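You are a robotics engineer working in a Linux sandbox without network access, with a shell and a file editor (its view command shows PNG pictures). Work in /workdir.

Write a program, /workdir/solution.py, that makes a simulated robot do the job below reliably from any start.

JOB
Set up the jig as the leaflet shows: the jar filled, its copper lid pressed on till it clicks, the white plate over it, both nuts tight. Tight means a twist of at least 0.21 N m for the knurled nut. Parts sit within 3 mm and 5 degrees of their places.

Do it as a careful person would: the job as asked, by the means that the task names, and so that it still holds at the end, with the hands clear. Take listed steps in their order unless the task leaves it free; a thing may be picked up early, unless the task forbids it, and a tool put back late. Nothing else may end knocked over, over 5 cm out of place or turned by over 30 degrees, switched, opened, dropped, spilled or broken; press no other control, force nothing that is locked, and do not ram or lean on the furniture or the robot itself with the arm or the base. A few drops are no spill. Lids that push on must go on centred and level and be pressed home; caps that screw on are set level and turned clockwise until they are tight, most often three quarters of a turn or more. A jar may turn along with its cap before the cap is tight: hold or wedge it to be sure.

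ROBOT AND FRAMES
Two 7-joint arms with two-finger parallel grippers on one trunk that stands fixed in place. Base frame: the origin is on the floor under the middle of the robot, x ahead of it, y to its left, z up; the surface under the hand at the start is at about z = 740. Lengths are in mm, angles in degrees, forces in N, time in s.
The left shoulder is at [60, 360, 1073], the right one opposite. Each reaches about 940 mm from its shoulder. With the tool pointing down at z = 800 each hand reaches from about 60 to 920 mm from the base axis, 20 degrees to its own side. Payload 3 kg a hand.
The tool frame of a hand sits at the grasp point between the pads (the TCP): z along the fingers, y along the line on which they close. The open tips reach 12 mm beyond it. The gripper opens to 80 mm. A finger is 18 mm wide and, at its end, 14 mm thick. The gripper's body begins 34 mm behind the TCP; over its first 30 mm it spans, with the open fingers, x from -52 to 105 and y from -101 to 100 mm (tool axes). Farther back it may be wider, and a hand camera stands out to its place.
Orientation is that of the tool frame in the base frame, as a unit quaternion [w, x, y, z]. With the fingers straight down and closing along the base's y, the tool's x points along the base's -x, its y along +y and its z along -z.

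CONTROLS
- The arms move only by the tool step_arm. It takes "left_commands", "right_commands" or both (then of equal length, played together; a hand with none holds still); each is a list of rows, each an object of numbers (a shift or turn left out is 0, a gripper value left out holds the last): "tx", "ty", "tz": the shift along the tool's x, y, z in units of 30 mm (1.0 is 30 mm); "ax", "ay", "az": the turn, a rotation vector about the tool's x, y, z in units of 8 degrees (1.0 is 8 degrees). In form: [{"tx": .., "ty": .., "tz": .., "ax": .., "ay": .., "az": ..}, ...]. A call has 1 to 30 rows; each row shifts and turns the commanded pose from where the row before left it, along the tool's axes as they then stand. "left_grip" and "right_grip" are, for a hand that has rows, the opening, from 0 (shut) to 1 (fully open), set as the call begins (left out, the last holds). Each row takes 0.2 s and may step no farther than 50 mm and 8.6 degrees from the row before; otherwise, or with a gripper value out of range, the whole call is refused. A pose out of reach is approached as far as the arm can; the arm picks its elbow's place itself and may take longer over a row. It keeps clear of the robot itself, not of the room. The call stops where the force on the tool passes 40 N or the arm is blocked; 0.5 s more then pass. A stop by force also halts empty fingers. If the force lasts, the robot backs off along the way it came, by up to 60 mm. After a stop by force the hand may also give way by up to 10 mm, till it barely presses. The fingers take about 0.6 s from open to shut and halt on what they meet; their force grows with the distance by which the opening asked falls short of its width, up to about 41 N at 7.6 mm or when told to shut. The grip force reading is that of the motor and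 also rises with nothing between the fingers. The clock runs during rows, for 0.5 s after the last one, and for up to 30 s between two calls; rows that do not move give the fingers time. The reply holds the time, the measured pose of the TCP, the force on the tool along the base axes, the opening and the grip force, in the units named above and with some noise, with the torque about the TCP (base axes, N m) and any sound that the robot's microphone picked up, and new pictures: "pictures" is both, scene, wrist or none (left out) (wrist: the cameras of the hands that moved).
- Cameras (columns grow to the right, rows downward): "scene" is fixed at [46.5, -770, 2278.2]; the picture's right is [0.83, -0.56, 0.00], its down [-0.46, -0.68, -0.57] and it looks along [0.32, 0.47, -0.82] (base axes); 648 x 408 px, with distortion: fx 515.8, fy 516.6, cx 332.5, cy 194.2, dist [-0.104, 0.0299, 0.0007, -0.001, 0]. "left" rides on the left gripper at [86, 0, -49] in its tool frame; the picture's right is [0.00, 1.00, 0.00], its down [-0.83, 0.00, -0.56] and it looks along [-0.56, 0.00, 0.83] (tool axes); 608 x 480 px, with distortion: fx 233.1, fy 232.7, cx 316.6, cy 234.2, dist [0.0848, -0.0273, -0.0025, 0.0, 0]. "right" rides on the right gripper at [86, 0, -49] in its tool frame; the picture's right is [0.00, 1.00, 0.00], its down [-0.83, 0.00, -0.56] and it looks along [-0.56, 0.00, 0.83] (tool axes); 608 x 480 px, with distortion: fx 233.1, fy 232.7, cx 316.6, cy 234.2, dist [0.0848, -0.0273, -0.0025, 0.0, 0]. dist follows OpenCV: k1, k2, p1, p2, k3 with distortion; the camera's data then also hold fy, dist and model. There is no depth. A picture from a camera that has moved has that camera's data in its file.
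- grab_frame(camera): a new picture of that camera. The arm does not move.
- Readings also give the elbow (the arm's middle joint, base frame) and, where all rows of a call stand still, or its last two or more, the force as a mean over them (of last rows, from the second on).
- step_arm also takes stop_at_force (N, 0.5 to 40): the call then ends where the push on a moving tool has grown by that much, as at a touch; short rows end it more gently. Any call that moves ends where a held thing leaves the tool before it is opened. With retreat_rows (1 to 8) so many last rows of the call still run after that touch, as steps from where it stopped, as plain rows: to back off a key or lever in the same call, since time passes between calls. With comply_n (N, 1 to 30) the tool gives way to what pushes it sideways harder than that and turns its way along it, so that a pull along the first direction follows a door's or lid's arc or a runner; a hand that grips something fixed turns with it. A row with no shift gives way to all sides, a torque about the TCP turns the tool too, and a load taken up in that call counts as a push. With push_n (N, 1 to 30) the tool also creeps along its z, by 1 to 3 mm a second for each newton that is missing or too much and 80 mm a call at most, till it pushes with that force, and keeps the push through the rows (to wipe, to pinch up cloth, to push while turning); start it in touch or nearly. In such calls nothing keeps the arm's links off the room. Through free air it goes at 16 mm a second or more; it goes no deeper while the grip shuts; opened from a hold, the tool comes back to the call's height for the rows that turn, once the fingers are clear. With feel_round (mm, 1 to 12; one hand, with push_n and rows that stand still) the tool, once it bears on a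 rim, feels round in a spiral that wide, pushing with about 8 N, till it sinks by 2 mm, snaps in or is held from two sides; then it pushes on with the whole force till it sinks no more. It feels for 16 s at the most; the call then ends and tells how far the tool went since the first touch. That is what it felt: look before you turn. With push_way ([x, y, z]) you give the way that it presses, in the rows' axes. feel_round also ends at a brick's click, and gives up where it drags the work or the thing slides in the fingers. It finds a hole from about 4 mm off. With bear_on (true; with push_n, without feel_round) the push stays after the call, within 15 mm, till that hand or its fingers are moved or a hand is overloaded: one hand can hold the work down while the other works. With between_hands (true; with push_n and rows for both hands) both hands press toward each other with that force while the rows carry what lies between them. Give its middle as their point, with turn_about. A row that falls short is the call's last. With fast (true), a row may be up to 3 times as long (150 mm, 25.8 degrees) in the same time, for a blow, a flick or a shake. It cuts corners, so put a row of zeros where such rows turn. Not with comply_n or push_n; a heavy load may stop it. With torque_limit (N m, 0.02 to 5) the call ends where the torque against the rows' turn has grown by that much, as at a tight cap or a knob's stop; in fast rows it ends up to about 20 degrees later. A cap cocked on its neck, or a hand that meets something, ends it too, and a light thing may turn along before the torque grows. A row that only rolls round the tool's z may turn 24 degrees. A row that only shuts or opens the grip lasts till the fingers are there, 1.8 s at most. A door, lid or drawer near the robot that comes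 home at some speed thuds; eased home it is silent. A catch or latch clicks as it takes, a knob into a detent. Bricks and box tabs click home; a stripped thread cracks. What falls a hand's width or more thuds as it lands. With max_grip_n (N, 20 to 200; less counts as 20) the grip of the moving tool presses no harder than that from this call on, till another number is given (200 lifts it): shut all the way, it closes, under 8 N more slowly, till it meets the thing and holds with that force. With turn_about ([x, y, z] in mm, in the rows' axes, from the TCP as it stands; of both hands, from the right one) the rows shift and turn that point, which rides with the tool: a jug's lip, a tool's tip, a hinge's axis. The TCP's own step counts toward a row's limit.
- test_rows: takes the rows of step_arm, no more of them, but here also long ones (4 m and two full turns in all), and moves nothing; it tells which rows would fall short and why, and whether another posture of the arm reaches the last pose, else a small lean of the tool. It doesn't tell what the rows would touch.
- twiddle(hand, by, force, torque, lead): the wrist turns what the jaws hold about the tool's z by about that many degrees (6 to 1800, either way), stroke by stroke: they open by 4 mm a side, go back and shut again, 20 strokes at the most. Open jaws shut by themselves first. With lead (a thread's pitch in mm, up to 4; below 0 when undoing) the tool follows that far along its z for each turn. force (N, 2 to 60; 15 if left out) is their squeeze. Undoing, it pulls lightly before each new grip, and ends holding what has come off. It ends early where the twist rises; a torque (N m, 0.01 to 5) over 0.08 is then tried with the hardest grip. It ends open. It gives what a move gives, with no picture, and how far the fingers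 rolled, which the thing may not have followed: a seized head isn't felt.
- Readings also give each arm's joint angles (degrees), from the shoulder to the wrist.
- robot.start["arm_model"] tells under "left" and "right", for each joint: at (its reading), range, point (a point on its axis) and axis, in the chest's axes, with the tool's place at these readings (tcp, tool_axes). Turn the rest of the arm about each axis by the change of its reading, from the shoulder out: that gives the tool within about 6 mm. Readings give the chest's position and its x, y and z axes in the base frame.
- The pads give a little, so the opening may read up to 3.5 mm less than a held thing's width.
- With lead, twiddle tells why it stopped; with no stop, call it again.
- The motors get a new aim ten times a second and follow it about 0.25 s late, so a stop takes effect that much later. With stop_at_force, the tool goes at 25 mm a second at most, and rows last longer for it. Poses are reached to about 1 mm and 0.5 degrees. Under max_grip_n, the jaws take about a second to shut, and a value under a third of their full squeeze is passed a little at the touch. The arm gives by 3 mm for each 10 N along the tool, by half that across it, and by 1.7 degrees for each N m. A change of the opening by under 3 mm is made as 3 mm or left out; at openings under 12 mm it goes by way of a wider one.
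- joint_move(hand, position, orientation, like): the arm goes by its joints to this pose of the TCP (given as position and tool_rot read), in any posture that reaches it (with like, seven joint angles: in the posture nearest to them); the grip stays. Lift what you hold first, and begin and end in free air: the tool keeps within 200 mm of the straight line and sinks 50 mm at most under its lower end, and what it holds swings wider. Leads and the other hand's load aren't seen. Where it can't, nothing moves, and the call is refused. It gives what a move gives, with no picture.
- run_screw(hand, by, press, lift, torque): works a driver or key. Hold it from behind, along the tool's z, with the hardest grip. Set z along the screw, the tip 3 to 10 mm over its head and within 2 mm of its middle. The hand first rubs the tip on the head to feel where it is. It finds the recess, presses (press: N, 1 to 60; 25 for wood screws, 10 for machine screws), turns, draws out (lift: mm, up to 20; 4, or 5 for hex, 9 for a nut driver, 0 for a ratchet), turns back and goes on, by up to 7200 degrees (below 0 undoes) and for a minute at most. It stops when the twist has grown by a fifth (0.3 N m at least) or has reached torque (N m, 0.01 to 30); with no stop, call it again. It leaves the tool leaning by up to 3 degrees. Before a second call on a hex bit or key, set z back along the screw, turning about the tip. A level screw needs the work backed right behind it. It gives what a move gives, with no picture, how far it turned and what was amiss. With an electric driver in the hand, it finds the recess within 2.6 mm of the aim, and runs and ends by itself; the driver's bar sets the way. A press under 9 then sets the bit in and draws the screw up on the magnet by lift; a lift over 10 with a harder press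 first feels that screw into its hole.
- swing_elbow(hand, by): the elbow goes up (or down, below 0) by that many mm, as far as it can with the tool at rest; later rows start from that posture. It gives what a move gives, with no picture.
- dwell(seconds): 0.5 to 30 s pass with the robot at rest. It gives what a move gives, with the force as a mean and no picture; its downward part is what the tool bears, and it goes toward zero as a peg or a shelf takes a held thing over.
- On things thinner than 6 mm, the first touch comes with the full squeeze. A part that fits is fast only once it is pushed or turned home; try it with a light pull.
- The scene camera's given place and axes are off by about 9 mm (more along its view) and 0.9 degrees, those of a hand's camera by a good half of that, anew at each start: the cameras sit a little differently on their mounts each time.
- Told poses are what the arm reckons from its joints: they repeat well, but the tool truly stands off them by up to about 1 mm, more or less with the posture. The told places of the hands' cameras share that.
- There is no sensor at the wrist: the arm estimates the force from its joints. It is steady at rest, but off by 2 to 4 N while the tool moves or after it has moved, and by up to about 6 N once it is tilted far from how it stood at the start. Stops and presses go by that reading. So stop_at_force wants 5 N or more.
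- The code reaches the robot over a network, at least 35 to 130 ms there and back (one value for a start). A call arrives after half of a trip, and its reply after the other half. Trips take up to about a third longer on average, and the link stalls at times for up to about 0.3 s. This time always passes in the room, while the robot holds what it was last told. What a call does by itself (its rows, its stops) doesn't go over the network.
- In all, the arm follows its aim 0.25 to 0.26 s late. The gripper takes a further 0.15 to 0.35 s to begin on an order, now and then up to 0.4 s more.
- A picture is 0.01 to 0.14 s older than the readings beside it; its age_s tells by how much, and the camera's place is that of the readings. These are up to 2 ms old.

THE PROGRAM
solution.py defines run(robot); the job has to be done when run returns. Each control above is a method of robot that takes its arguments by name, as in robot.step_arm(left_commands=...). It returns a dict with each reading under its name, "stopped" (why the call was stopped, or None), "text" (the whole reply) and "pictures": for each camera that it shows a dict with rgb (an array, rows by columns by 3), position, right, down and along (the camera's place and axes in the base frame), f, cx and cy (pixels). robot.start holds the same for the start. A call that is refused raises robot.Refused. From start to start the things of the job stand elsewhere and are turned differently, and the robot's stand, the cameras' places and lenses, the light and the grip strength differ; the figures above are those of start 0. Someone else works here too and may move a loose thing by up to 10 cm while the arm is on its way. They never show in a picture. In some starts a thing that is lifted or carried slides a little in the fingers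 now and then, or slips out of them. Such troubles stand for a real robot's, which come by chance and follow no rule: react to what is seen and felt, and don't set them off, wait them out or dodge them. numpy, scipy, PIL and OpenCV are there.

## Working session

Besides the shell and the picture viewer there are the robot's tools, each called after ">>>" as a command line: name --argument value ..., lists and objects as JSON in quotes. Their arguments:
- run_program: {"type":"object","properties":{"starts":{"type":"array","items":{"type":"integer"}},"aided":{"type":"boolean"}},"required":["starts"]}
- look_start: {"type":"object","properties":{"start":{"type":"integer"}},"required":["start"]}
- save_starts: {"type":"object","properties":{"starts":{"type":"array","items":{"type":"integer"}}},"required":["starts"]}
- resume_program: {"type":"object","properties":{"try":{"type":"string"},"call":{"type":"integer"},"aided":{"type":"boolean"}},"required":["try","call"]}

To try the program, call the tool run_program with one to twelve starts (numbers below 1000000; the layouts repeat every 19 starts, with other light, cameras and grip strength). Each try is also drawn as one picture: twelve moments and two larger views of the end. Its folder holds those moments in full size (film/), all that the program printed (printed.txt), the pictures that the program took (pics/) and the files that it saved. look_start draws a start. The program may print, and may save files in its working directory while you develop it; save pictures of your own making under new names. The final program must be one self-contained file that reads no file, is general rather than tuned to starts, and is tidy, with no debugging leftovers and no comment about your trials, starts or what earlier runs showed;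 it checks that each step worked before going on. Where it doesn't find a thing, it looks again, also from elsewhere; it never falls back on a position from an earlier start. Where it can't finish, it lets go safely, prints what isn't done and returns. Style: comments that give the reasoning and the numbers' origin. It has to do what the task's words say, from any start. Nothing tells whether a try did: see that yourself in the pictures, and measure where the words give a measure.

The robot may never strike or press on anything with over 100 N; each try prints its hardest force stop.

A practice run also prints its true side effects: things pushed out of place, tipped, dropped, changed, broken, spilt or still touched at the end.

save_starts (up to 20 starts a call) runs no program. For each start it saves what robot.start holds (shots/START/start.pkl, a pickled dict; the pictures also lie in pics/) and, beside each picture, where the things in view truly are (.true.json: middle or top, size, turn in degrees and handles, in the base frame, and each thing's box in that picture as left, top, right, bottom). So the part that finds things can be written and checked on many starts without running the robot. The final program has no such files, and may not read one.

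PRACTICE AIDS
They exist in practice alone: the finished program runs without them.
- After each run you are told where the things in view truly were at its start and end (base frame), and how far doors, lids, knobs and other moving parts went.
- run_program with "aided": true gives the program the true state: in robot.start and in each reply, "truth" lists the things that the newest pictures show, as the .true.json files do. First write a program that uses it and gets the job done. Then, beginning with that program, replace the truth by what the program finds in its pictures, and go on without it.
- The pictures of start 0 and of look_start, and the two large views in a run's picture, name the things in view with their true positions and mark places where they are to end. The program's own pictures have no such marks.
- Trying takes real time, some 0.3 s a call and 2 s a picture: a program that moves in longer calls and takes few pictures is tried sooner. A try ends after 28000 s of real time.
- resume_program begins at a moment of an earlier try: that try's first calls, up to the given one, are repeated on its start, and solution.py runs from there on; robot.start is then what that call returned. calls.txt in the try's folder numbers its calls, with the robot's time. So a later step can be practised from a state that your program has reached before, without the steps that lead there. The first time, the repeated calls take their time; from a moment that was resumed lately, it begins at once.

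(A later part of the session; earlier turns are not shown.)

```bash
cd /workdir && cat src/p3.py
```

```text
# ---------------------------------------------------------------------------
# Finding the parts
# ---------------------------------------------------------------------------
COLOUR = {"ring": "blue", "jar": "copper", "lid": "copper", "bundle": "purple", "spacer": "dark",
          "washer": "dark", "nut": "brass", "plate": "white"}


def skin(kind):
    """Points on a part in its own frame, for keeping clear of it."""
    radius, height = SIZE[kind]
    if kind == "plate":
        return np.vstack([block(ORIGIN, PLATE_HALF, z, 0) for z in (0, height)])
    if kind == "nut":
        collar = NUT_COLLAR[1]
        return np.vstack([tube(collar * UP, radius, height - collar), tube(ORIGIN, NUT_COLLAR[0], height)])
    radii = {"jar": (radius, radius - 2), "ring": (radius, radius - RING_WALL)}
    return np.vstack([tube(ORIGIN, r, height) for r in radii.get(kind, np.arange(radius, 0, -8))])


SKIN = {kind: skin(kind) for kind in SIZE}


class Part:
    """The middle of a part's foot and its axes: z is its own up, x the plate's long way or the jar's label."""

    def __init__(self, kind, foot, axes=np.eye(3)):
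        self.kind, self.foot, self.axes = kind, np.array(foot, float), axes
        self.radius, self.height = SIZE[kind]
        self.axis, self.yaw = axes[:, 2], bearing(axes[:, 0])
        self.middle = self.foot + self.axis * self.height / 2
        self.tilt = float(np.degrees(np.arccos(np.clip(self.axis[2], -1, 1))))

    def __str__(self):
        return f"{self.kind} at ({self.middle[0]:.0f}, {self.middle[1]:.0f})"

    @classmethod
    def about(cls, kind, middle, axes):
        return cls(kind, middle - axes[:, 2] * SIZE[kind][1] / 2, axes)

    def reversed(self):
        return Part.about(self.kind, self.middle, self.axes * (1, -1, -1))

    def raised(self, z):
        """The part moved up, if need be, so that none of it is under this height."""
        return Part(self.kind, self.foot + max(z - self.surface()[:, 2].min(), 0) * UP, self.axes)

    def surface(self):
        return self.foot + SKIN[self.kind] @ self.axes.T

    def covers(self, points, margin=0.0):
        """Which points lie over or under the part."""
        flat = np.asarray(points, float)[..., :2]
        if self.kind != "plate" and self.tilt < 10:
            return np.linalg.norm(flat - self.middle[:2], axis=-1) < self.radius + margin
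        return cKDTree(self.surface()[:, :2]).query(flat, distance_upper_bound=margin + 4)[0] < np.inf


def colour_map(view, name):
    """How much of a colour each pixel shows, about 0 for none and 1 for a part of that colour.

    Light and colour cast differ, so colours are taken relative to the grey table. Then the logs
    of red/green and blue/green are: ring -0.5, 0.3; lid 0.47, -0.18; jar floor 0.31, -0.16;
    nut 0.17, -0.5; bundle 0.25, 0.5. The log of brightness is -0.9 for black parts and 0.34
    for the plate.
    """
    if name not in view.maps:
        rgb = view.picture["rgb"].astype(np.float32)
        flat, pixels = top_view(view, rgb, table_grid((530, 930), (-500, 560), 8.0), TABLE)
        table = flat[view.inside(pixels) & ~view.hidden(pixels)]
        if len(table) < 100:
            table = rgb[:300:4, ::4].reshape(-1, 3)
        # Most of what is darker than the table's upper third is shadow or jig.
        low, high = np.percentile(table.sum(1), (50, 80))
        grey = np.median(table[(table.sum(1) >= low) & (table.sum(1) <= high)], 0)
        r, g, b = cv2.split(cv2.GaussianBlur(rgb, (0, 0), 0.7) / grey.astype(np.float32) + 0.08)
        u, v, bright = np.log(r / g), np.log(b / g), (r + g + b) / 3.24
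        neutral = np.clip(2 - np.hypot(u, v) / 0.13, 0, 1)
        image = {"blue": -u / 0.45,
                 "purple": np.minimum(u / 0.15, v / 0.35),
                 "copper": np.minimum.reduce([u / 0.28, (0.06 - v) / 0.15, (u + 0.6 * v) / 0.15]),
                 "brass": np.minimum((-v - u) / 0.3, -v / 0.4),
                 "dark": (0.9 - bright) / 0.45 * neutral,
                 "white": (bright - 1) / 0.3 * neutral,
                 "solid": (0.9 - bright) / 0.45 + np.clip(v, 0, None),
                 "bright": bright}[name]
        # Clipped, so that shading within a part, or within its background, makes no edges.
        view.maps[name] = image if name == "bright" else np.clip(image, -0.1, 1.2)
    return view.maps[name]


def mean_top_view(views, name, grid, z):
    """The mean over the views: only what truly lies at height z comes out at full strength."""
    total, weight = np.zeros(grid.shape[:2], np.float32), np.full(grid.shape[:2], 1e-3, np.float32)
    for view in views:
        flat, pixels = top_view(view, np.clip(colour_map(view, name), 0, 1), grid, z)
        drop = view.place[2] - z
        steep = drop / np.sqrt(drop ** 2 + np.sum((grid - view.place[:2]) ** 2, -1))
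        w = (view.inside(pixels) & ~view.hidden(pixels)) * steep ** 2
        total += w * flat
        weight += w
    return total / weight * (weight > 0.15)


def band_mean(image, step, inner, outer, mask=None):
    """The mean of an image between two radii round each of its cells."""
    r = np.linalg.norm(kernel_grid(outer, step), axis=-1)
    k = ((r >= inner) & (r <= outer)).astype(np.float32)
    mask = np.ones_like(image) if mask is None else mask.astype(np.float32)
    return cv2.filter2D(image * mask, -1, k) / np.maximum(cv2.filter2D(mask, -1, k), 0.3 * k.sum())


def peaks(score, grid, least, spacing, most=6):
    score, found = score.copy(), []
    while len(found) < most and score.max() > least:
        i = np.unravel_index(np.argmax(score), score.shape)
        found.append((float(score[i]), grid[i]))
        score[np.linalg.norm(grid - grid[i], axis=-1) < spacing] = -1
    return found


def silhouette(radius, low, high, eye):
    """The outline of a cylinder round the z axis: an arc of each end, and its two sides."""
    near = bearing(eye)
    spread = np.degrees(np.arccos(min(radius / max(np.hypot(*eye[:2]), 1e-3), 0.999)))
    arcs = {False: (near - spread, near + spread), True: (near + spread, near + 360 - spread)}
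    n = int(np.clip(radius, 14, 40))
    sides = [line(radius * out + low * UP, radius * out + high * UP, out, int(np.clip((high - low) / 4, 2, 10)))
             for out in (heading(near - spread), heading(near + spread))]
    return (circle(high * UP, radius, n, *arcs[bool(eye[2] > high)], upward=1),
            circle(low * UP, radius, n, *arcs[bool(eye[2] < low)], upward=-1), join(*sides))


def outline(kind, eye):
    """The edges that show a part, each with the colour that ends there. All is in the part's own frame."""
    (radius, height), colour, near = SIZE[kind], COLOUR[kind], bearing(eye)
    facing, hidden = (height, 0.0) if eye[2] > height / 2 else (0.0, height)    # its two ends
    if kind == "plate":
        edges = []
        for s in (1, -1):
            edges.append(circle(np.array([s * POST_Y, 0, facing]), HOLE_RADIUS, 24, outward=-1))
            for yaw, (a, b) in ((0, PLATE_HALF), (90, PLATE_HALF[::-1])):
                m, way = facing * UP + s * a * heading(yaw), (b - 6) * heading(yaw + 90)
                edges.append(line(m - way, m + way, s * heading(yaw), int(b / 4)))
        return [(join(*edges), "bright")]
    if kind == "jar":       # clear, but for its copper floor and the glint along its rim
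        rim = circle(height * UP, radius + 0.3, 50), circle(height * UP, radius - 2.3, 50, outward=-1)
        return [(circle(JAR_FLOOR * UP, radius - 1.5, 40), colour), (join(*rim), "bright")]
    if kind == "lid":       # its flange hides its wall
        return [(circle((height - 1) * UP, radius - 0.5, 70), colour)]
    if kind == "bundle":    # loose wrappers of radius 19.5 on both sides of a white band from 42 to 64 mm
        spread = np.degrees(np.arccos(min(radius / max(np.hypot(*eye[:2]), 1e-3), 0.999)))
        band = [circle(z * UP, radius, 22, near - spread, near + spread, 0, way) for z, way in ((42, -1), (64, 1))]
        return [(join(*(silhouette(19.5, z, z + 24, eye)[2] for z in (14, 72))), "solid"), (join(*band), "bright")]
    if kind == "nut":       # the knurled head hides most of the collar; its far end looks smaller, being in shade
        ends = [silhouette(radius - 0.4 - (z == hidden), NUT_COLLAR[1], height - 0.5, eye) for z in (height, 0.0)]
        edges = [(join(ends[0][0], ends[1][1], ends[facing == 0][2]), colour)]
        if abs(eye[2] - facing) > 0.3 * np.linalg.norm(eye):
            edges.append((circle(facing * UP, STUD_RADIUS + 0.2, 20, outward=-1), "bright"))
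        return edges
    edges = silhouette(radius, 0, height, eye)
    if kind == "ring":
        edges += (circle(facing * UP, radius - RING_WALL, 30, near - 80, near + 80, outward=-1),
                  circle(hidden * UP, radius - RING_WALL, 30, near + 100, near + 260, outward=-1))
    return [(join(*edges), colour)]


def fit_part(part, views, reach=5.0, z_doubt=0.7, tilt_doubt=0.01):
    """Lay a part's outline on the views. Gives the part as fitted and the share of its outline seen.

    reach is how far (mm) it may lie from where it is thought to be, z_doubt the doubt in its height.
    """
    def posed(x):
        return Part.about(part.kind, part.middle + x[:3], part.axes @ turn(x[3:6]))

    def placed(edge, guess):
        return guess.foot + edge[0] @ guess.axes.T, edge[1] @ guess.axes.T, edge[2] @ guess.axes.T

    # x: the shift, the turn about the part's own axes, and the blur that moves all edges out or in alike
    x = np.zeros(7)
    doubts = np.array([30, 30, z_doubt / 2, tilt_doubt / 2, tilt_doubt / 2, 20 if part.kind == "plate" else 0.01, 0.3])
    for mm in (reach, reach / 2, 1.0, 1.0):
        guess, matches, seen = posed(x), [], 0
        for view in views:
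            pixels = np.clip(mm * view.focal[0] / np.linalg.norm(view.place - guess.middle), 1.5, 14)
            for edge, colour in outline(part.kind, (view.place - guess.foot) @ guess.axes):
                found = find_edge(view, colour_map(view, colour), placed(edge, guess), -1, pixels)
                clear = view.inside(found[0]) & ~view.hidden(found[0])
                matches.append((view, edge, found, clear & (found[2] > (0.02 if part.kind == "jar" else 0.045))))
                seen += clear.sum()

        def errors(x):
            guess = posed(x)
            return np.concatenate([(misfit(v, placed(edge, guess), f) - x[6])[ok] for v, edge, f, ok in matches])

        def residuals(x):
            e, scale = errors(x), max(mm / 3, 0.6)
            return np.r_[np.sign(e) * scale * np.sqrt(np.log1p((e / scale) ** 2)), x / doubts]

        x = least_squares(residuals, x, max_nfev=6).x
    return posed(x), np.sum(np.abs(errors(x)) < 1.2) / max(seen, 20)


class Leaflet:
    """The leaflet's board, found as the plane of printed features behind the jig."""

    def __init__(self, views, jig):
        sift, matcher = cv2.SIFT_create(contrastThreshold=0.02), cv2.BFMatcher()
        features, points = [], []
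        for view in views:
            keys, looks = sift.detectAndCompute(np.clip(150 * colour_map(view, "bright"), 0, 255).astype(np.uint8), None)
            if len(keys) > 1:
                features.append((view.place, view.rays([k.pt for k in keys]), looks))
        for (p, rays_p, looks_p), (q, rays_q, looks_q) in itertools.combinations(features, 2):
            for best, second in matcher.knnMatch(looks_p, looks_q, k=2):
                a, b = rays_p[best.queryIdx], rays_q[best.trainIdx]
                if best.distance < 0.75 * second.distance and a @ b < 0.985:    # 10 degrees of parallax
                    s, t = np.linalg.lstsq(np.c_[a, -b], q - p, rcond=None)[0]
                    if s > 0 and np.linalg.norm(p + s * a - q - t * b) < 4:
                        points.append(p + s * a)
        points = np.array(points).reshape(-1, 3)
        points = points[(points[:, 2] > TABLE + 10) & (points[:, 0] > jig.centre[0]) & (points[:, 0] < 1300)]
        self.points, inliers = np.zeros((0, 3)), []
        rng = np.random.default_rng(0)
        for _ in range(300 * (len(points) >= 30)):
            a, b, c = points[rng.choice(len(points), 3, replace=False)]
            normal = unit(np.cross(b - a, c - a))
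            near = points[abs((points - a) @ normal) < 5]
            if np.hypot(*normal[:2]) > 0.6 and len(near) > len(inliers):
                inliers = near
        if len(inliers) < 30:
            return
        middle = inliers.mean(0)
        normal = np.linalg.svd(inliers - middle, full_matrices=False)[2][2]
        level = unit(np.cross(UP, normal))
        rise = np.cross(normal, level)
        # The outermost print lies up to 30 mm inside the board's edges.
        s0, s1 = np.percentile((inliers - middle) @ level, (1, 99)) + (-35, 35)
        foot = middle - rise * (middle[2] - TABLE) / rise[2]
        self.points = np.array([foot + s * level + t * rise for s in np.arange(s0, s1 + 5, 8)
                                for t in np.arange(0, LEAFLET_LENGTH, 8)])

    def covers(self, points):
        if not len(self.points):
            return np.zeros(points.shape[:-1], bool)
        return cKDTree(self.points[:, :2]).query(points[..., :2], distance_upper_bound=8)[0] < 8


def spot_parts(views, kind, area, free, ground=None):
    """Likely places of one kind of part, best first, with scores of 0 to 1.

    It stands on the table, or, with ground(points), lies anyhow on whatever is there.
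    """
    step = 2.0
    grid = table_grid(*area, step)
    free, name, (radius, height) = free(grid), COLOUR[kind], SIZE[kind]
    floor = ground(grid) if ground else np.full(grid.shape[:2], TABLE)

    def level(height):
        return mean_top_view(views, name, grid, floor + height)

    if kind == "plate":
        flat, k, best = level(REST_HEIGHT + height), kernel_grid(140, step), []
        for yaw in range(0, 180, 3):
            beyond = np.max(abs(k @ spin(yaw)[:2, :2]) - PLATE_HALF, -1)
            inner, outer = beyond < 0, (beyond > 3) & (beyond < 14)
            score = cv2.filter2D(flat, -1, (inner / inner.sum() - outer / outer.sum()).astype(np.float32))
            best += [(s, Part(kind, at(p, TABLE + REST_HEIGHT), spin(yaw))) for s, p in peaks(score * free, grid, 0.2, 100, 1)]
        return sorted(best, key=lambda b: -b[0])[:1]
    if kind == "ring":
        flat = level(12)
        score = band_mean(flat, step, radius - 10, radius - 1) - band_mean(flat, step, 0, radius - 22)
    elif kind == "bundle":      # standing, it is purple above and below its white band
        score = np.sqrt(np.prod([np.maximum(band_mean(level(h), step, 0, radius - 3), 0) for h in (22, 88)], 0))
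        if ground:
            score = np.maximum(score, 2 * band_mean(level(radius) ** 2, step, 0, 45))
    else:
        flat = level({"jar": JAR_FLOOR, "spacer": 12}.get(kind, height / 2))
        score = band_mean(flat, step, 0, radius - 1) - band_mean(flat, step, radius + 8, radius + 16, free)
    return [(s, Part(kind, at(p, ground(p[None])[0] if ground else TABLE))) for s, p in peaks(score * free, grid, 0.15, 1.7 * radius)]


def views_of(point, views, most=5):
    """The nearest of the views that show a point."""
    shown = [v for v in views if v.inside(v.project(point), 10) and not v.hidden(v.project(point))]
    return sorted(shown, key=lambda v: np.linalg.norm(v.place - point))[:most]


# Least colour score, and least share of the outline seen, for a find to count. True parts
# reach about 1.5 times these; shadows, bolts and print stay under them.
ENOUGH = {"ring": (0.5, 0.45), "jar": (0.3, 0.35), "lid": (0.5, 0.4), "bundle": (0.35, 0.4),
          "plate": (0.45, 0.45), "nut": (0.5, 0.5), "spacer": (0.45, 0.55), "washer": (0.45, 0.65)}
ALIKE = (("ring",), ("lid", "jar"), ("plate",), ("bundle",), ("nut",), ("spacer", "washer"))


def find_parts(views, taken, wanted):
    """The parts that stand on the table. taken(grid) masks what is known; wanted counts each kind."""
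    found = []

    def free(grid):
        return ~np.any([taken(grid)] + [p.covers(grid, 1) for p in found], 0)

    for kinds in ALIKE:
        fits = []
        for kind in kinds:      # kinds of one colour compete for a place by their outlines
            for score, guess in spot_parts(views, kind, (WORK_X, WORK_Y), free):
                near = views_of(guess.foot, views)
                if score > ENOUGH[kind][0] and len(near) >= 2:
                    part, share = fit_part(guess, near, 7)
                    if share > ENOUGH[kind][1] and free(part.middle[None])[0]:
                        fits.append((share + score / 4, part))
        claimed = []
        for _, part in sorted(fits, key=lambda f: -f[0]):
            if not any(p.covers(part.middle, 5) for p in claimed):
                claimed.append(part)
                if sum(p.kind == part.kind for p in found) < wanted[part.kind]:
                    found.append(part)
    return found


def marks(kind):
    """Points, in a part's own frame, just inside the edges of what shows its colour."""
    radius, height = SIZE[kind]
    if kind == "plate":
        return np.array([(x, y, z) for x in np.linspace(-117, 117, 14) for y in (-26, 26) for z in (2, 8)])
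    circles = {"ring": [(r, z) for r in (radius - 2, radius - RING_WALL + 2) for z in (2, height - 2)],
               "jar": [(radius - 5, JAR_FLOOR), (radius - 20, JAR_FLOOR)],
               "lid": [(radius - 3, height - 1.5), (radius - 8, 2)],
               "bundle": [(15, z) for z in (12, 38, 72, 98)],
               "nut": [(radius - 1.2, NUT_COLLAR[1] + 1.2), (radius - 1.2, height - 1.2), (NUT_COLLAR[0] - 1, 1)]}
    circles = circles.get(kind, [(radius - 1.2, 1.2), (radius - 1.2, height - 1.2)])
    return np.vstack([circle(z * UP, r, 16)[0] for r, z in circles])


def colour_at(part, view):
    """How much of its colour shows at a part's place; None if the view does not hold it all."""
    pixels = view.project(part.foot + marks(part.kind) @ part.axes.T)
    if not np.all(view.inside(pixels) & ~view.hidden(pixels)):
        return None
    colour = "solid" if COLOUR[part.kind] == "dark" else COLOUR[part.kind]
    return np.mean(np.clip(sample(colour_map(view, colour), pixels), 0, 1))


def with_label(jar, views):
    """The empty jar with its x axis toward its label, found by the purple stripe from 85 to 97 mm over its foot."""
    angles = np.arange(0, 360, 1.0)
    total, weight = np.zeros(len(angles)), np.full(len(angles), 1e-3)
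    for view, z in itertools.product(views, (87, 95)):
        points, _, out = (e @ jar.axes.T for e in circle(z * UP, jar.radius, len(angles), -0.5, 359.5))
        pixels = view.project(jar.foot + points)
        facing = np.abs(np.sum(unit(view.place - jar.foot - points) * out, 1)) * (view.inside(pixels) & ~view.hidden(pixels))
        total += facing * np.clip(sample(colour_map(view, "purple"), pixels), 0, 1)
        weight += facing
    purple = np.minimum(total / weight, 0.5) - 0.25
    fit = gaussian_filter1d([np.sum(purple[abs(wrap(angles - a)) <= LABEL_ARC / 2]) for a in angles], 3, mode="wrap")
    return Part("jar", jar.foot, jar.axes @ spin(angles[np.argmax(fit)]))


def label_skew(jar, view):
    """How far the label of the filled jar is off its x axis, or None if it does not show.

    The bundles are purple too, so this goes by the two edges of the label's white part, seen from the front.
    """
    angles = np.arange(-70, 70.1, 0.5)
    wall = jar.foot + np.array([jar.radius * heading(jar.yaw + a) for a in angles]) + np.arange(40, 80, 2)[:, None, None] * UP
    slope = gaussian_filter1d(sample(colour_map(view, "bright"), view.project(wall)).mean(0), 2, order=1)
    edges = slope[:-int(2 * LABEL_ARC)] - slope[int(2 * LABEL_ARC):]
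    return angles[np.argmax(edges)] + LABEL_ARC / 2 if edges.max() > 0.025 else None


def bundles_in(jar, views):
    """The bundles that stand in a jar. They hide each other, so they are told by tops that are purple from all sides."""
    step, floor = 1.0, jar.foot[2] + JAR_FLOOR
    grid = table_grid(*[(c - 55, c + 55) for c in jar.foot[:2]], step)
    tops = np.min([band_mean(top_view(v, np.clip(colour_map(v, "purple"), 0, 1), grid, floor + 95)[0], step, 0, 20) for v in views], 0)
    spots = peaks(tops * jar.covers(grid, -18), grid, 0.35, BUNDLE_WIDTH - 6, 3)    # a top scores about 0.6
    return [fit_part(Part("bundle", at(spot, floor)), views, 4, 0.3)[0] for _, spot in spots]


def stripes(middles, axes, views):
    """How well bundles at these poses show their stripes: purple up to 13 mm, from 22 to 42 and from 76 to 100."""
    z, total = np.arange(1.5, 110, 3), 0
    purple = np.searchsorted((13, 22, 42, 76, 100), z) % 2 == 0
    weights = np.where(purple, 1 / purple.sum(), -1 / (~purple).sum())
    for view in views:
        side = unit(np.cross(axes, view.place - middles))
        for angle in (-0.6, 0, 0.6):        # three lines along the side that faces the camera
            out = 18 * (np.cos(angle) * np.cross(side, axes) + np.sin(angle) * side)
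            pixels = view.project((middles + out)[:, None] + (z[:, None] - 55) * axes[:, None])
            total = total + np.clip(sample(colour_map(view, "purple"), pixels), 0, 1) * view.inside(pixels) @ weights
    return total / (3 * len(views))


# The tilts at which each part can rest on a flat top. A nut also rests on the edges of its head and collar.
RESTS = {"ring": (0,), "jar": (0, 90), "bundle": (0, 90), "lid": (0, 180), "spacer": (0, 90),
         "plate": (0,), "washer": (0, 90), "nut": (0, 43, 90, 180)}


def under_middle(kind, tilt):
    """How far a part's lowest point lies under its middle."""
    return -((SKIN[kind] - SIZE[kind][1] / 2 * UP) @ turn([0, tilt, 0])[2]).min()


def at_rest(part, ground):
    """The part laid flat on the ground(points), if it was measured to be nearly so."""
    tilt = min(RESTS[part.kind], key=lambda t: abs(t - part.tilt))
    rested = Part.about(part.kind, at(part.middle, ground(part.middle[None])[0] + under_middle(part.kind, tilt)),
                        turn(unit(np.cross(UP, part.axis)) * (tilt - part.tilt)) @ part.axes)
    return rested if np.abs(rested.surface() - part.surface())[:, 2].max() < (8 if part.kind == "bundle" else 4) else part


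def any_pose(guess, views, ground):
    """Fit a part that may have fallen. Gives a score, the part, and the shares of its colour and outline that show.

    Random guesses climb toward the pose that has most of its marks on the part's colour: one swarm
    for each way of resting on the ground(points), and a free one for a part that leans on something.
    """
    kind, rng, n = guess.kind, np.random.default_rng(0), 60
    points, size = marks(kind) - guess.height / 2 * UP, np.hypot(guess.radius, guess.height / 2)
    maps = [np.clip(colour_map(v, COLOUR[kind]), 0, 1) for v in views]

    def unpack(x):      # x: the middle, the way of the tilt, the tilt, and the plate's yaw
        return x[:, :3], Rotation.from_euler("ZYZ", np.c_[x[:, 3:5], x[:, 5] - x[:, 3]], degrees=True).as_matrix()

    def colour(x):
        middles, axes = unpack(x)
        placed, total, count = middles[:, None] + points @ axes.transpose(0, 2, 1), 0, 1e-3
        for view, image in zip(views, maps):
            pixels = view.project(placed)
            seen = view.inside(pixels) & ~view.hidden(pixels)
            total, count = total + np.sum(sample(image, pixels) * seen, 1), count + seen.sum(1)
        shown = total / np.maximum(count, 1.5 * len(points))
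        if kind == "bundle":    # they tell which end is which, unless it stands
            shown += 0.5 * stripes(middles, axes[:, :, 2], views) * (abs(axes[:, 2, 2]) < 0.7)
        return shown - 0.05 * np.maximum(TABLE - placed[..., 2].min(1), 0)

    fits = []
    for tilt in (*RESTS[kind], None):
        free = tilt is None
        x = np.c_[guess.middle + rng.normal(0, size / 3, (n, 3)), rng.uniform(0, (360, 180, 360), (n, 3))]
        if free and size > 50 and guess.height < 20:       # wide, flat parts only lean a little
            x[:, 4] = rng.choice(RESTS[kind], n) + rng.normal(0, 12, n)
        if not free:
            x[:, 4], depth = tilt, under_middle(kind, tilt)
        x[:, 5] *= kind == "plate"
        score, steps = np.full(n, -np.inf), np.array([size / 3] * 2 + [free * size / 3, 40, free * 20, 40 * (kind == "plate")])
        for scale in np.geomspace(1, 0.02, 90 if free else 40):
            tries = x + scale * steps * rng.normal(size=x.shape) * (rng.random(x.shape) < 0.6)
            if not free:
                tries[:, 2] = ground(tries) + depth
            new = colour(tries)
            x[new > score], score = tries[new > score], np.maximum(new, score)
            order = np.argsort(score)
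            x[order[:3]], score[order[:3]] = x[order[-3:]], score[order[-3:]]
        middles, axes = unpack(x[[np.argmax(score)]])
        reach = 7 if size > 50 and abs(axes[0, 2, 2]) > 0.9 else 3      # a longer one would take one stripe for the next
        part, share = fit_part(Part.about(kind, middles[0], axes[0]), views, reach, *((6, 12) if free else (1, 3 if tilt % 180 else 0.01)))
        # A wrong way of resting can match the outline too, but only by floating or sinking.
        afloat = 2 if free else max(abs(part.middle[2] - middles[0, 2]) - 1, 0)
        if part.tilt > (135 if kind == "bundle" else 100) and kind in REVERSIBLE + ("bundle",):
            part = part.reversed()
        fits.append((share + score.max() - 0.06 * afloat, part, score.max(), share))
    any_pose.dbg = fits
    score, part, colour, share = max(fits, key=lambda f: f[0])
    return score, at_rest(part, ground), colour, share
```

```bash
cd /workdir && cat src/p2.py src/z_dev.py exp/inject.py exp/restore.py t23.py dev.py summ.py
```

```text
# ---------------------------------------------------------------------------
# Pictures
# ---------------------------------------------------------------------------
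class View:
    """One picture of a hand camera, with the camera's place corrected by its mount."""

    def __init__(self, picture, mount=np.zeros(6), opening=80.0):
        self.picture, self.opening = picture, opening
        self.told_place = np.array(picture["position"], float)
        told = np.array([picture["right"], picture["down"], picture["along"]], float).T
        self.told_axes = Rotation.from_matrix(told).as_matrix()
        self.focal = np.array([picture["f"], picture.get("fy", picture["f"])])
        self.centre = np.array([picture["cx"], picture["cy"]])
        self.dist = np.array(picture.get("dist", np.zeros(5)), float)
        self.grey = picture["rgb"].mean(2, dtype=np.float32)
        self.maps = {}
        self.set_mount(mount)

    def set_mount(self, mount):
        """mount: the shift (mm) and the turn (degrees) of the camera, in its own axes."""
        self.place = self.told_place + self.told_axes @ mount[:3]
        self.axes = self.told_axes @ turn(mount[3:])
        self.mount, self.fingers = mount, None

    def project(self, points):
        c = (np.asarray(points, float) - self.place) @ self.axes
        depth = np.maximum(c[..., 2], 1.0)
        x, y = c[..., 0] / depth, c[..., 1] / depth
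        k1, k2, p1, p2, k3 = self.dist
        r2 = np.minimum(x * x + y * y, 3.2)     # the lens model folds back beyond the corners
        gain = 1 + r2 * (k1 + r2 * (k2 + r2 * k3))
        u = x * gain + 2 * p1 * x * y + p2 * (r2 + 2 * x * x)
        v = y * gain + p1 * (r2 + 2 * y * y) + 2 * p2 * x * y
        return np.stack([u, v], -1) * self.focal + self.centre

    def rays(self, pixels):
        lens = np.array([[self.focal[0], 0, self.centre[0]],
                         [0, self.focal[1], self.centre[1]], [0, 0, 1]])
        flat = cv2.undistortPointsIter(np.asarray(pixels, float).reshape(-1, 1, 2), lens,
                                       self.dist, None, None, (3, 30, 1e-6)).reshape(-1, 2)
        return unit(np.c_[flat, np.ones(len(flat))] @ self.axes.T)

    def inside(self, pixels, margin=4):
        rows, columns = self.grey.shape
        u, v = pixels[..., 0], pixels[..., 1]
        return (u > margin) & (v > margin) & (u < columns - 1 - margin) & (v < rows - 1 - margin)

    def hidden(self, pixels):
        """Which pixels the hand's own fingers fill."""
        if self.fingers is None:
            self.fingers = np.zeros(self.grey.shape, np.uint8)
            own = in_tool_frame(self.picture, self.picture["rgb"][:1, :1], self.mount)
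            for side, boxes in itertools.product((1, -1), FINGER_OUTLINE):
                corners = [(x, side * (self.opening / 2 + y), z) for (z, inner, outer) in boxes
                           for x in (-11.5, 11.5) for y in (inner, outer)]
                cv2.fillConvexPoly(self.fingers, cv2.convexHull(own.project(corners).astype(np.int32)), 1)
            self.fingers[-25:] = 1      # the edge of the gripper's body
        rows, columns = self.grey.shape
        return self.fingers[np.clip(pixels[..., 1], 0, rows - 1).astype(int),
                            np.clip(pixels[..., 0], 0, columns - 1).astype(int)] > 0


# A finger's tip and its slanting root: (tool z, inner and outer side past half the opening).
FINGER_OUTLINE = (((10, -1, 15), (-8, -1, 15)), ((-7, 5, 18), (-30, 12, 34)), ((-28, 12, 34), (-45, 12, 50)))


def sample(image, pixels):
    return map_coordinates(image, [pixels[..., 1], pixels[..., 0]], order=1, mode="nearest")


def normals(view, edge):
    """Where an edge falls in the picture, and its outward normals there."""
    points, tangents, outsides = edge
    pixels = view.project(points)
    t = unit(view.project(points + 0.2 * tangents) - pixels)
    n = np.c_[-t[:, 1], t[:, 0]]
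    n *= np.sign(np.sum(n * (view.project(points + 0.2 * outsides) - pixels), 1))[:, None]
    return pixels, n


def find_edge(view, image, edge, sign, reach):
    """Search across an edge for the steepest step within `reach` pixels.

    sign is +1 where the image rises toward the outside, -1 where it falls, 0 for either.
    Gives the places found, the normals and the steepness (per pixel; 0 where there is none).
    """
    pixels, n = normals(view, edge)
    t = np.c_[n[:, 1], -n[:, 0]]
    s = np.arange(-reach - 2, reach + 2.01, 0.5)
    grid = (pixels[:, None, None] + s[None, :, None, None] * n[:, None, None]
            + np.array([-1.0, 0.0, 1.0])[None, None, :, None] * t[:, None, None])
    slope = 2 * gaussian_filter1d(sample(image, grid).mean(2), 1.4, axis=1, order=1, mode="nearest")
    slope = slope * sign if sign else np.abs(slope)
    k = np.argmax(slope[:, 4:-4], 1) + 4
    i = np.arange(len(k))
    before, peak, after = slope[i, k - 1], slope[i, k], slope[i, k + 1]
    between = np.clip(0.25 * (before - after) / np.minimum(before - 2 * peak + after, -1e-9), -0.5, 0.5)
    valid = (peak >= before) & (peak >= after) & view.inside(pixels)
    return pixels + (s[k] + between)[:, None] * n, n, peak * valid


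def misfit(view, edge, found):
    """How far (pixels) the places found lie outside the edge."""
    return np.sum((found[0] - view.project(edge[0])) * found[1], 1)


def top_view(view, image, grid, z):
    """The picture as seen from straight above on the plane at height z, and where it is valid."""
    pixels = view.project(np.dstack([grid, np.full(grid.shape[:2], z)])).astype(np.float32)
    return cv2.remap(image, pixels[..., 0], pixels[..., 1], cv2.INTER_LINEAR), pixels


def table_grid(x_range, y_range, step):
    return np.dstack(np.meshgrid(np.arange(*x_range, step), np.arange(*y_range, step), indexing="ij"))


def kernel_grid(half, step):
    n = int(half / step)
    return table_grid((-n * step, n * step + 1e-6), (-n * step, n * step + 1e-6), step)


# ---------------------------------------------------------------------------
# The jig, and how each camera sits on its mount
# ---------------------------------------------------------------------------
WORK_X, WORK_Y = (440.0, 1100.0), (-700.0, 700.0)    # all that the arms can reach on the table


class Jig:
    def __init__(self, x, y, yaw, rise=0.0):
        self.centre, self.yaw, self.rise = np.array([x, y, 0.0]), yaw, rise
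        self.front, self.side = -heading(yaw), heading(yaw + 90)

    def post(self, side):
        """side is +1 for the left post and -1 for the right one."""
        return self.centre + side * POST_Y * self.side

    def edges(self, eye):
        """The steps between black and pale that show the jig from `eye`, with their signs."""
        edges = []
        # The base's top edges are rounded; their outline runs about 2 mm under its top.
        middle = at(self.centre, BASE_TOP - 2 + self.rise)
        for out, along, (a, b) in ((self.front, self.side, BASE_HALF), (self.side, self.front, BASE_HALF[::-1])):
            for sign in (1, -1):
                m = middle + sign * a * out
                edges.append((line(m - (b - 8) * along, m + (b - 8) * along, sign * out, 24), 1,
                              (eye - m) @ (sign * out) < -10))
        far = np.degrees(np.arctan2(*(self.centre - eye)[1::-1]))
        edges.append((circle(at(self.centre, DISC_TOP + self.rise), DISC_RADIUS, 40, far - 110, far + 110), -1, True))
        return edges


def spot_jig(view):
    """The jig's rough place from one picture: a dark oblong with a pale disc in its middle."""
    step = 4.0
    grid, k = table_grid(WORK_X, WORK_Y, step), kernel_grid(150, step)
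    flat, pixels = top_view(view, np.log(view.grey + 10), grid, BASE_TOP)
    seen = view.inside(pixels)
    flat = np.where(seen, flat, np.median(flat[seen])).astype(np.float32)
    best = (0.0, None)
    for yaw in range(-45, 46, 3):
        x, y = k @ heading(yaw)[:2], k @ heading(yaw + 90)[:2]
        black = (abs(x) < BASE_HALF[0]) & (abs(y) < BASE_HALF[1]) & (np.hypot(x, y) > DISC_RADIUS)
        score = cv2.matchTemplate(flat, 1 - black.astype(np.float32), cv2.TM_CCOEFF_NORMED)
        i, j = np.unravel_index(np.argmax(score), score.shape)
        if score[i, j] > best[0]:
            best = (score[i, j], Jig(*grid[i + len(k) // 2, j + len(k) // 2], yaw))
    return best


def pad_edges(opening=80.0):
    """Outline of the two black pads in the tool frame, as the hand's own camera sees it."""
    edges = []
    for side in (1, -1):
        def p(x, y, z):
            return np.array([x, side * (opening / 2 + y), z])
        edges += [line(p(10, 2, 8), p(10, 6.5, 8), [0, 0, 1], 10),
                  line(p(10.2, 8.22, 6), p(10.8, 8.12, -5), [0, side, 0], 14),
                  line(p(7, 7.45, -7), p(-5, 7.45, -7), [0, side, 0], 10),
                  line(p(-7, 1.5, -7), p(-7, 6, -7), [-1, 0, 0], 8)]
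    return join(*edges)


def in_tool_frame(picture, rgb, mount=np.zeros(6)):
    """The same camera, but placed in the tool frame (the axes that the task gives)."""
    sin, cos = 0.5625, 0.8268
    return View(dict(picture, rgb=rgb, position=CAMERA_IN_TOOL, right=[0, 1, 0],
                     down=[-cos, 0, -sin], along=[-sin, 0, cos]), mount)


def calibrate(pictures):
    """Find a camera's mount, and the jig, from pictures of the jig taken all round it.

    The pads (10 cm from the lens) mostly tell the camera's shift, the jig (30 cm) its turn.
    Gives the mount, the jig, and the share of the edges that fit within a pixel.
    """
    # Only the fingers stay put from picture to picture, so the median shows them alone.
    own = in_tool_frame(pictures[0], np.median([p["rgb"] for p in pictures], 0))
    pads = pad_edges()
    soft = cv2.GaussianBlur(np.log(own.grey + 10), (0, 0), 1.5)
    _, n = normals(own, pads)
    # The mount is off by some 5 mm, more along the view: try shifts to three times that.
    shifts = np.array(list(itertools.product(np.arange(-14, 14.1), np.arange(-14, 14.1), np.arange(-20, 21, 2))))
    pixels = own.project(pads[0] - (shifts @ own.axes.T)[:, None])
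    contrast = np.minimum(sample(soft, pixels + 2.5 * n) - sample(soft, pixels - 2.5 * n), 0.6).mean(1)
    mount = np.r_[shifts[np.argmax(contrast)], 0, 0, 0]

    views = [View(p, mount) for p in pictures]
    spots = sorted((spot_jig(v) for v in views), key=lambda s: -s[0])[:3]
    x = np.r_[mount, np.median([[*j.centre[:2], j.yaw] for _, j in spots], 0), 0, 0, np.zeros(3 * len(views))]

    def unpack(x):
        own.set_mount(x[:6])
        for view, slip in zip(views, x[11:].reshape(-1, 3)):
            view.set_mount(x[:6])
            view.place = view.place + slip
        jig = Jig(*x[6:10])
        return [(own, pads, 1, True)] + [(v, *e) for v in views for e in jig.edges(v.told_place)]

    for reach in (7, 4, 2, 2):
        found = [find_edge(v, v.grey, edge, sign, reach) for v, edge, sign, _ in unpack(x)]
        used = [(f[2] > 4) & m[3] for f, m in zip(found, unpack(x))]

        def errors(x):
            # x[10]: blur and gamma move every edge toward the dark side by the same few tenths of a pixel.
            return np.concatenate([(misfit(v, edge, f) - sign * x[10])[ok]
                                   for (v, edge, sign, _), f, ok in zip(unpack(x), found, used)])

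        def residuals(x):
            e, scale = errors(x), reach / 5
            # Each told pose is off by a few tenths of a mm; edge points on one line err together.
            return np.r_[np.sign(e) * scale * np.sqrt(np.log1p((e / scale) ** 2)), 1.5 * x[11:], 0.3 * x[9]]

        x = least_squares(residuals, x, max_nfev=8).x
    wanted = sum(len(f[2]) * m[3] for f, m in zip(found, unpack(x)))
    return x[:6], Jig(*x[6:10]), np.sum(np.abs(errors(x)) < 1) / wanted


# ======== development only ========
import traceback, json, sys, pickle
np.set_printoptions(suppress=True, precision=1, linewidth=200)
_LOG = []; _J = []
class _Spy:
    def __init__(s, robot): s._r, s.n, s.start, s.Refused, s.t = robot, 0, robot.start, robot.Refused, 0
    def __getattr__(s, name):
        def call(**kw):
            rep = s.rep = getattr(s._r, name)(**kw); s.n += 1; s.t = rep.get("time_s", s.t)
            if "left_joint angles" in rep: _J.append(f"{s.n} {name} " + " | ".join(" ".join(f"{a:.0f}" for a in list(rep[h + "_joint angles"]) + list(rep[h + "_position"])) for h in ("left", "right")))
            keys = ('time_s', 'left_', 'right_', 'chest', 'left joints', 'right joints')
            extra = [l for l in rep.get("text", "").split("\n") if not l.startswith(keys)]
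            if name == "grab_frame":
                arm = getattr(s.job, kw["camera"])
                s.shots.append(dict(n=s.n, hand=arm.name, mount=list(arm.mount), width=arm.width, pos=list(arm.position), axes=arm.axes.tolist(), truth=[(t["name"], t["centre"], t["yaw"], t["tilt"]) for t in rep.get("truth", [])]))
                s.truth = rep.get("truth", []) or s.truth
            elif extra and name == "step_arm":
                extra = [l.replace("the force on the tool changed by as much as was asked", "touch").split("; the commanded")[0] for l in extra if not l.startswith("stops so far") and "as much as was asked" not in l]
                if not extra: return rep
                _LOG.append(f"      {s.n} {extra}"[:260])
            return rep
        return call
def _note(self, *words):
    if words[0] == "==":
        self.robot.kind = [w for w in words[1].split() if not w.isdigit()][-1]
        b = self.bench; P = lambda p: (p.kind, p.foot, p.axes)
        pickle.dump(dict(step=words[1], arms=[(a.mount, vars(a.jig), a.camera_offsets, a.plain_joints, a.aim, a.angles) for a in self.arms], leaflet=b.leaflet.points.astype(np.float32), rest=b.rest and P(b.rest),
                         loose=[P(p) for p in b.loose], placed=[P(p) for p in b.placed], offsets=self.offsets, working=self.working.name), open(f"state_{self.robot.n}.pkl", "wb"))
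    _LOG.append(f"{self.robot.n} " + " ".join(str(w).replace("\n", "|") for w in words))
    if words[0] in ("survey", "confirm", "stray", "true up"):
        _LOG.append("      TRUE " + str([(*map(int, t["centre"]), t["tilt"]) + (t["yaw"],) * (self.robot.kind == "jar") for t in self.robot.truth if t["name"].split()[-1] == self.robot.kind]))
    if words[0] == "INHAND":
        T = [t for t in self.robot.truth if t["name"].split()[-1] == words[1]]
        if T:
            t = min(T, key=lambda t: np.linalg.norm(t["centre"] - words[2])); _LOG[-1] += f" true off {(t['centre'] - words[2]) @ spin(self.working.angles[0])} tilt {t['tilt']}"
Handler.note = _note
def run(robot):
    spy = _Spy(robot); spy.shots = []; spy.truth = []
    job = spy.job = Job(spy)
    import builtins
    def say(*a): _LOG.append(f"{spy.n} PRINT " + " ".join(map(str, a))); builtins.print(spy.n, *a)
    globals()["print"] = say
    try:
        job.run()
    except Exception:
        _LOG.append(traceback.format_exc()); builtins.print(spy.n, traceback.format_exc()[-120:])
    open("joints.txt", "w").write("\n".join(_J)); open("log.txt", "w").write("\n".join(_LOG)); json.dump(spy.shots, open("shots.json", "w"))

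# fault injection: open the jaws on the way. DROPS: kind -> list of (low, high) fractions of the way, or None
_carry = Handler.carry
def carry(self, seat, gap):
    arm, kind = self.grip.arm, self.grip.kind
    f = DROPS[kind].pop(0) if DROPS.get(kind) and self.bench.over_base(seat.foot) else None
    def follow(points, angles, **kw):
        del arm.follow
        if f is None: return arm.follow(points, angles, **kw)
        n = int(np.clip(_rng.uniform(*f) * len(points), 1, len(points) - 3))
        if not arm.follow(points[:n], angles[:n]): return False
        self.note("INJECT", kind, n, len(points), self.grip.held().foot)
        jolt = _rng.uniform(-1, 1, 3) * (0, 16, 12) * (kind in ("nut", "spacer", "washer")) * np.arange(1, 4)[:, None] / 3
        arm.follow(points[n:n + 3] + abs(jolt[:, 1:2]) * 0.4 * UP, angles[n:n + 3] + jolt, opening=HELD_WIDTH[kind] + (5 if kind != "lid" else -8))
        arm.stopped = "left the tool"
        return False
    arm.follow = follow
    return _carry(self, seat, gap)
Handler.carry = carry
_steps, _attempt, _bearings = Job.steps, Job.attempt, Job.get_bearings
Job.steps = lambda self: [s for s in _steps(self) if not any(w in s.name for w in DROPS.get("skip", ()))]
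def attempt(self, step):
    global _rng
    _rng = np.random.default_rng(int(self.left.mount[0] * 1e6) % 10000 + self.robot.n + DROPS.get("seed", 0))
    try:
        _attempt(self, step)
    except Failed as e:
        if step.kind not in ("washer", "nut"): raise
        print("FAILED", step.name, e)
        if self.grip: self.put_aside()
        self.bench.placed.append(Part(step.kind, self.place_of(step.kind, self.working, step.side)))
        if self.bench.missing()[step.kind] < 0:
            self.bench.loose.remove(max((p for p in self.bench.loose if p.kind == step.kind), key=lambda p: p.tilt + p.foot[2]))
Job.attempt = attempt

def _restore(self):
    import base64, zlib
    S = pickle.loads(zlib.decompress(base64.b64decode(STATE)))
    for a, (mount, jig, offs, plain, aim, angles) in zip(self.arms, S["arms"]):
        a.mount, a.camera_offsets, a.plain_joints, a.aim, a.angles = mount, offs, plain, aim, angles
        a.jig = Jig.__new__(Jig); vars(a.jig).update(jig)
    leaflet = Leaflet.__new__(Leaflet); leaflet.points = S["leaflet"].astype(float)
    b = self.bench = Bench(self.right.jig, leaflet)
    b.rest = S["rest"] and Part(*S["rest"]); b.loose = [Part(*p) for p in S["loose"]]; b.placed = [Part(*p) for p in S["placed"]]
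    self.offsets, self.working = S["offsets"], getattr(self, S["working"])
    return S["step"]
def _run(self):
    first = _restore(self); steps = self.steps(); names = [s.name for s in steps]
    steps = steps[names.index(first):names.index(LAST) + 1]
    try:
        for step in steps:
            self.note("==", step.name); self.attempt(step)
    except (Failed, Retry, self.robot.Refused) as trouble:
        print(f"Stopped: {trouble}.")
    self.stand_down()
Job.run = _run
from dev import *
class R: start={f'{h}_{k}':v for h in('left','right') for k,v in {'tool_rot':[0,0,1,0],'position':[600,0,1100],'ft_force':[0,0,0],'wrist_torque':[0,0,0],'gripper_width':80,'joint angles':[0]*7}.items()}
class L: points=np.zeros((0,3))
def job():
    J=Job(R()); jig=Jig(740,50,0); J.left.jig=J.right.jig=jig; J.bench=Bench(jig,L); return J
if __name__=='__main__':
  J=job(); B=J.bench; B.placed+=[Part('jar',(740,50,756))]; arm=J.left
  obs=B.obstacles(B.jig.centre)
  for r in (24,27,30):
    row=[]
    for way in range(-90,91,10):
        best=(99,0)
        for lean in (0,10,-10,18,-18,25,-25,-32):
          for x in (-4,4):
            g=Grip(arm,'bundle',0,lean,(x-7*np.sin(np.radians(lean)),0,111))
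            for yaw in np.concatenate([arm.yaws(180,way+d) for d in (0,6,-6,12,-12,20,-20)]):
                for fall in range(0,min(best[0],44),2):
                    f,b=clearances(*g.pose(np.array([740,50,760+fall])+r*heading(way),yaw),44,obs)
                    if f>=0 and b>=4: best=(fall,lean); break
        row.append(f"{way}:{best[0]}({best[1]})")
    print(r,*row)
import glob,json,sys,pickle,time
src=''.join(open(f).read() for f in sorted(glob.glob('/workdir/src/p*.py')))
open('/workdir/v/_all.py','w').write(src)
exec(compile(src,'/workdir/v/_all.py','exec'))
import geo
np.set_printoptions(suppress=True,linewidth=200,precision=2)
def pics(run,h): return [geo.load(f) for f in sorted(glob.glob(f'/workdir/runs/{run}/pics/*_{h}.png')) if '/000_' not in f]
def truth_of(s):
    out={}
    for c in('scene','left','right'):
        for t in json.load(open(f'/workdir/shots/{s%19}/pics/000_{c}.true.json'))['things']: out[t['name'],tuple(t['centre'])]=t
    return list(out.values())
def draw(v,curves,z=1,box=None,gain=1.3,img=None):
    im=np.clip((v.picture['rgb'].astype(np.float32) if img is None else img)*gain,0,255).astype(np.uint8)
    if box is None: box=(0,0,im.shape[1],im.shape[0])
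    x0,y0,x1,y1=[int(a) for a in box]
    im=cv2.warpAffine(im,np.array([[z,0,-x0*z],[0,z,-y0*z]],float),((x1-x0)*z,(y1-y0)*z),flags=cv2.INTER_CUBIC)
    for P in curves:
        for u in (v.project(P) if P.shape[1]==3 else P):
            if np.all(np.abs(u)<1e4): cv2.circle(im,(int(round((u[0]-x0)*z)),int(round((u[1]-y0)*z))),1 if z>1 else 0,(255,0,0) if P.shape[1]==3 else (0,255,0),-1)
    return im[::-1,::-1].copy()
def sheet(ims,cols,f='/workdir/v/a.png',scale=1):
    h=max(i.shape[0] for i in ims);w=max(i.shape[1] for i in ims);M=np.zeros((-(-len(ims)//cols)*h,cols*w,3),np.uint8)
    for k,i in enumerate(ims): M[k//cols*h:k//cols*h+i.shape[0],k%cols*w:k%cols*w+i.shape[1]]=i if i.ndim==3 else i[...,None]
    if scale!=1: M=cv2.resize(M,None,fx=scale,fy=scale,interpolation=cv2.INTER_AREA)
    geo.save(f,M)
def shots(run):
    off=dict(left=[],right=[]);out={};fs=sorted([f for f in glob.glob(f'/workdir/runs/{run}/pics/*.png') if '/000_' not in f],key=lambda f:int(f.split('/')[-1].split('_')[0]))
    for s,f in zip(json.load(open(f'/workdir/runs/{run}/shots.json')),fs):
        p=geo.load(f);off[s['hand']].append(np.array(p['position'])-s['pos']-np.array(s['axes'])@CAMERA_IN_TOOL);p['position']=np.array(p['position'])-np.median(off[s['hand']],0)
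        v=View(p,np.array(s['mount']),s['width']);v.s=s;v.tcp=np.array(s['pos']);v.tool=np.array(s['axes']);out[s['n']]=v
    return out
import sys,glob,re
for d in sorted(glob.glob(f'/workdir/runs/{sys.argv[1]}_*'),key=lambda d:int(d.split('start')[-1])):
    L=open(d+'/log.txt').read().split('\n'); print('#####',d.split('/')[-1],L[-1].split()[0] if L[-1] else '')
    keep=sys.argv[2] if len(sys.argv)>2 else 'PRINT|SLIP|stray|Trace|Error|UNWI|dabbed|true up|heard: th|limit|blocked'
    for l in L:
        if re.search(keep,l) and 'twi' not in l: print('  ',l.strip()[:170])
```

```bash
cd /workdir && grep -h -B3 -A3 "out of reach" runs/040_start*/log.txt | cut -c1-330 | head -70; cat kin.py | head -40
```

```text
706 look 2 [ 665.3 -474.3  755.3] 0.65 0.62
711 grip 28.1 [ 662.6 -472.9  757.1] [-1.  -0.1  1.8]
711 way 60 top 2 high rows 29
      713 ['right hand out of reach, approached as far as the arm can: row 1 (row 1: joint 6 at its end (1 is at the shoulder); short by 3.0 mm and 1.0 degrees)']
713 PRINT the left nut: the right arm was stopped (out of reach); looking again
714 way 32 top 63 high rows 2
717 INHAND nut [ 634.6 -454.7  767.6] seen [-0.9  0.3  0.8] 89.9 0.6 true off [-0.5  0.1 -1.6] tilt 90
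721 released 35.1
--
753 look 2 [ 635.3 -455.1  755.2] 0.67 0.53
756 grip 28.1 [ 633.3 -453.9  756.8] [ 0.2 -1.6  2.9]
756 way 60 top 3 high rows 30
      758 ['right hand out of reach, approached as far as the arm can: row 1 (row 1: joint 6 at its end (1 is at the shoulder); short by 14.0 mm and 5.0 degrees)']
758 PRINT the left nut: the right arm was stopped (out of reach); looking again
759 way 33 top 62 high rows 2
762 INHAND nut [ 633.6 -454.5  765.1] seen [-0.4  0.3  0.7] 89.9 0.55 true off [-0.6  0.3 -1.1] tilt 90
767 released 35.1
--
645 look 2 [ 711.1 -427.8  754.9] 0.66 0.56
647 grip 28.6 [ 709.  -426.8  757.7] [ 1.   0.8 -1.6]
647 way 59 top 2 high rows 28
      649 ['right hand out of reach, approached as far as the arm can: row 2 (row 2: joint 6 at its end (1 is at the shoulder); short by 3.0 mm and 1.0 degrees)']
649 PRINT the left nut: the right arm was stopped (out of reach); looking again
650 way 34 top 62 high rows 2
653 INHAND nut [ 708.5 -424.9  766.6] seen [-0.8  0.3  0.4] 89.9 0.55 true off [-1.4 -0.6 -0.6] tilt 90
657 released 34.6
from lib0 import *
from scipy.optimize import least_squares
class Kin:
    def __init__(s,start,h):
        m=start['arm_model'][h]; s.at=np.array(m['at']); s.rng=np.array(m['range'])
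        C=np.array(start['chest axes']).T; c=np.array(start['chest position'])
        s.pt=np.array(m['point'])@C.T+c; s.ax=np.array(m['axis'])@C.T; s.ax/=np.linalg.norm(s.ax,axis=1,keepdims=True)
        s.tcp=C@np.array(m['tcp'])+c; s.R=C@np.array(m['tool_axes']).T
    def fk(s,q,all=False):
        R=np.eye(3);t=np.zeros(3);pts=[]
        for i in range(7):
            pts.append(R@s.pt[i]+t)
            Ri=rv(s.ax[i]*(q[i]-s.at[i])); t=t+R@(s.pt[i]-Ri@s.pt[i]); R=R@Ri
        if all: return np.array(pts)
        return R@s.tcp+t,R@s.R
    def ik(s,p,R,q0=None):
        q0=s.at if q0 is None else q0
        def f(q):
            a,B=s.fk(q); return np.r_[a-p,3*Rot.from_matrix(B@R.T).as_rotvec(degrees=True),0.002*(q-q0),0.01*q[2]]
        r=least_squares(f,q0,bounds=(s.rng[:,0]-1e-3,s.rng[:,1]+1e-3))
        return r.x,np.linalg.norm(r.fun[:6])
```

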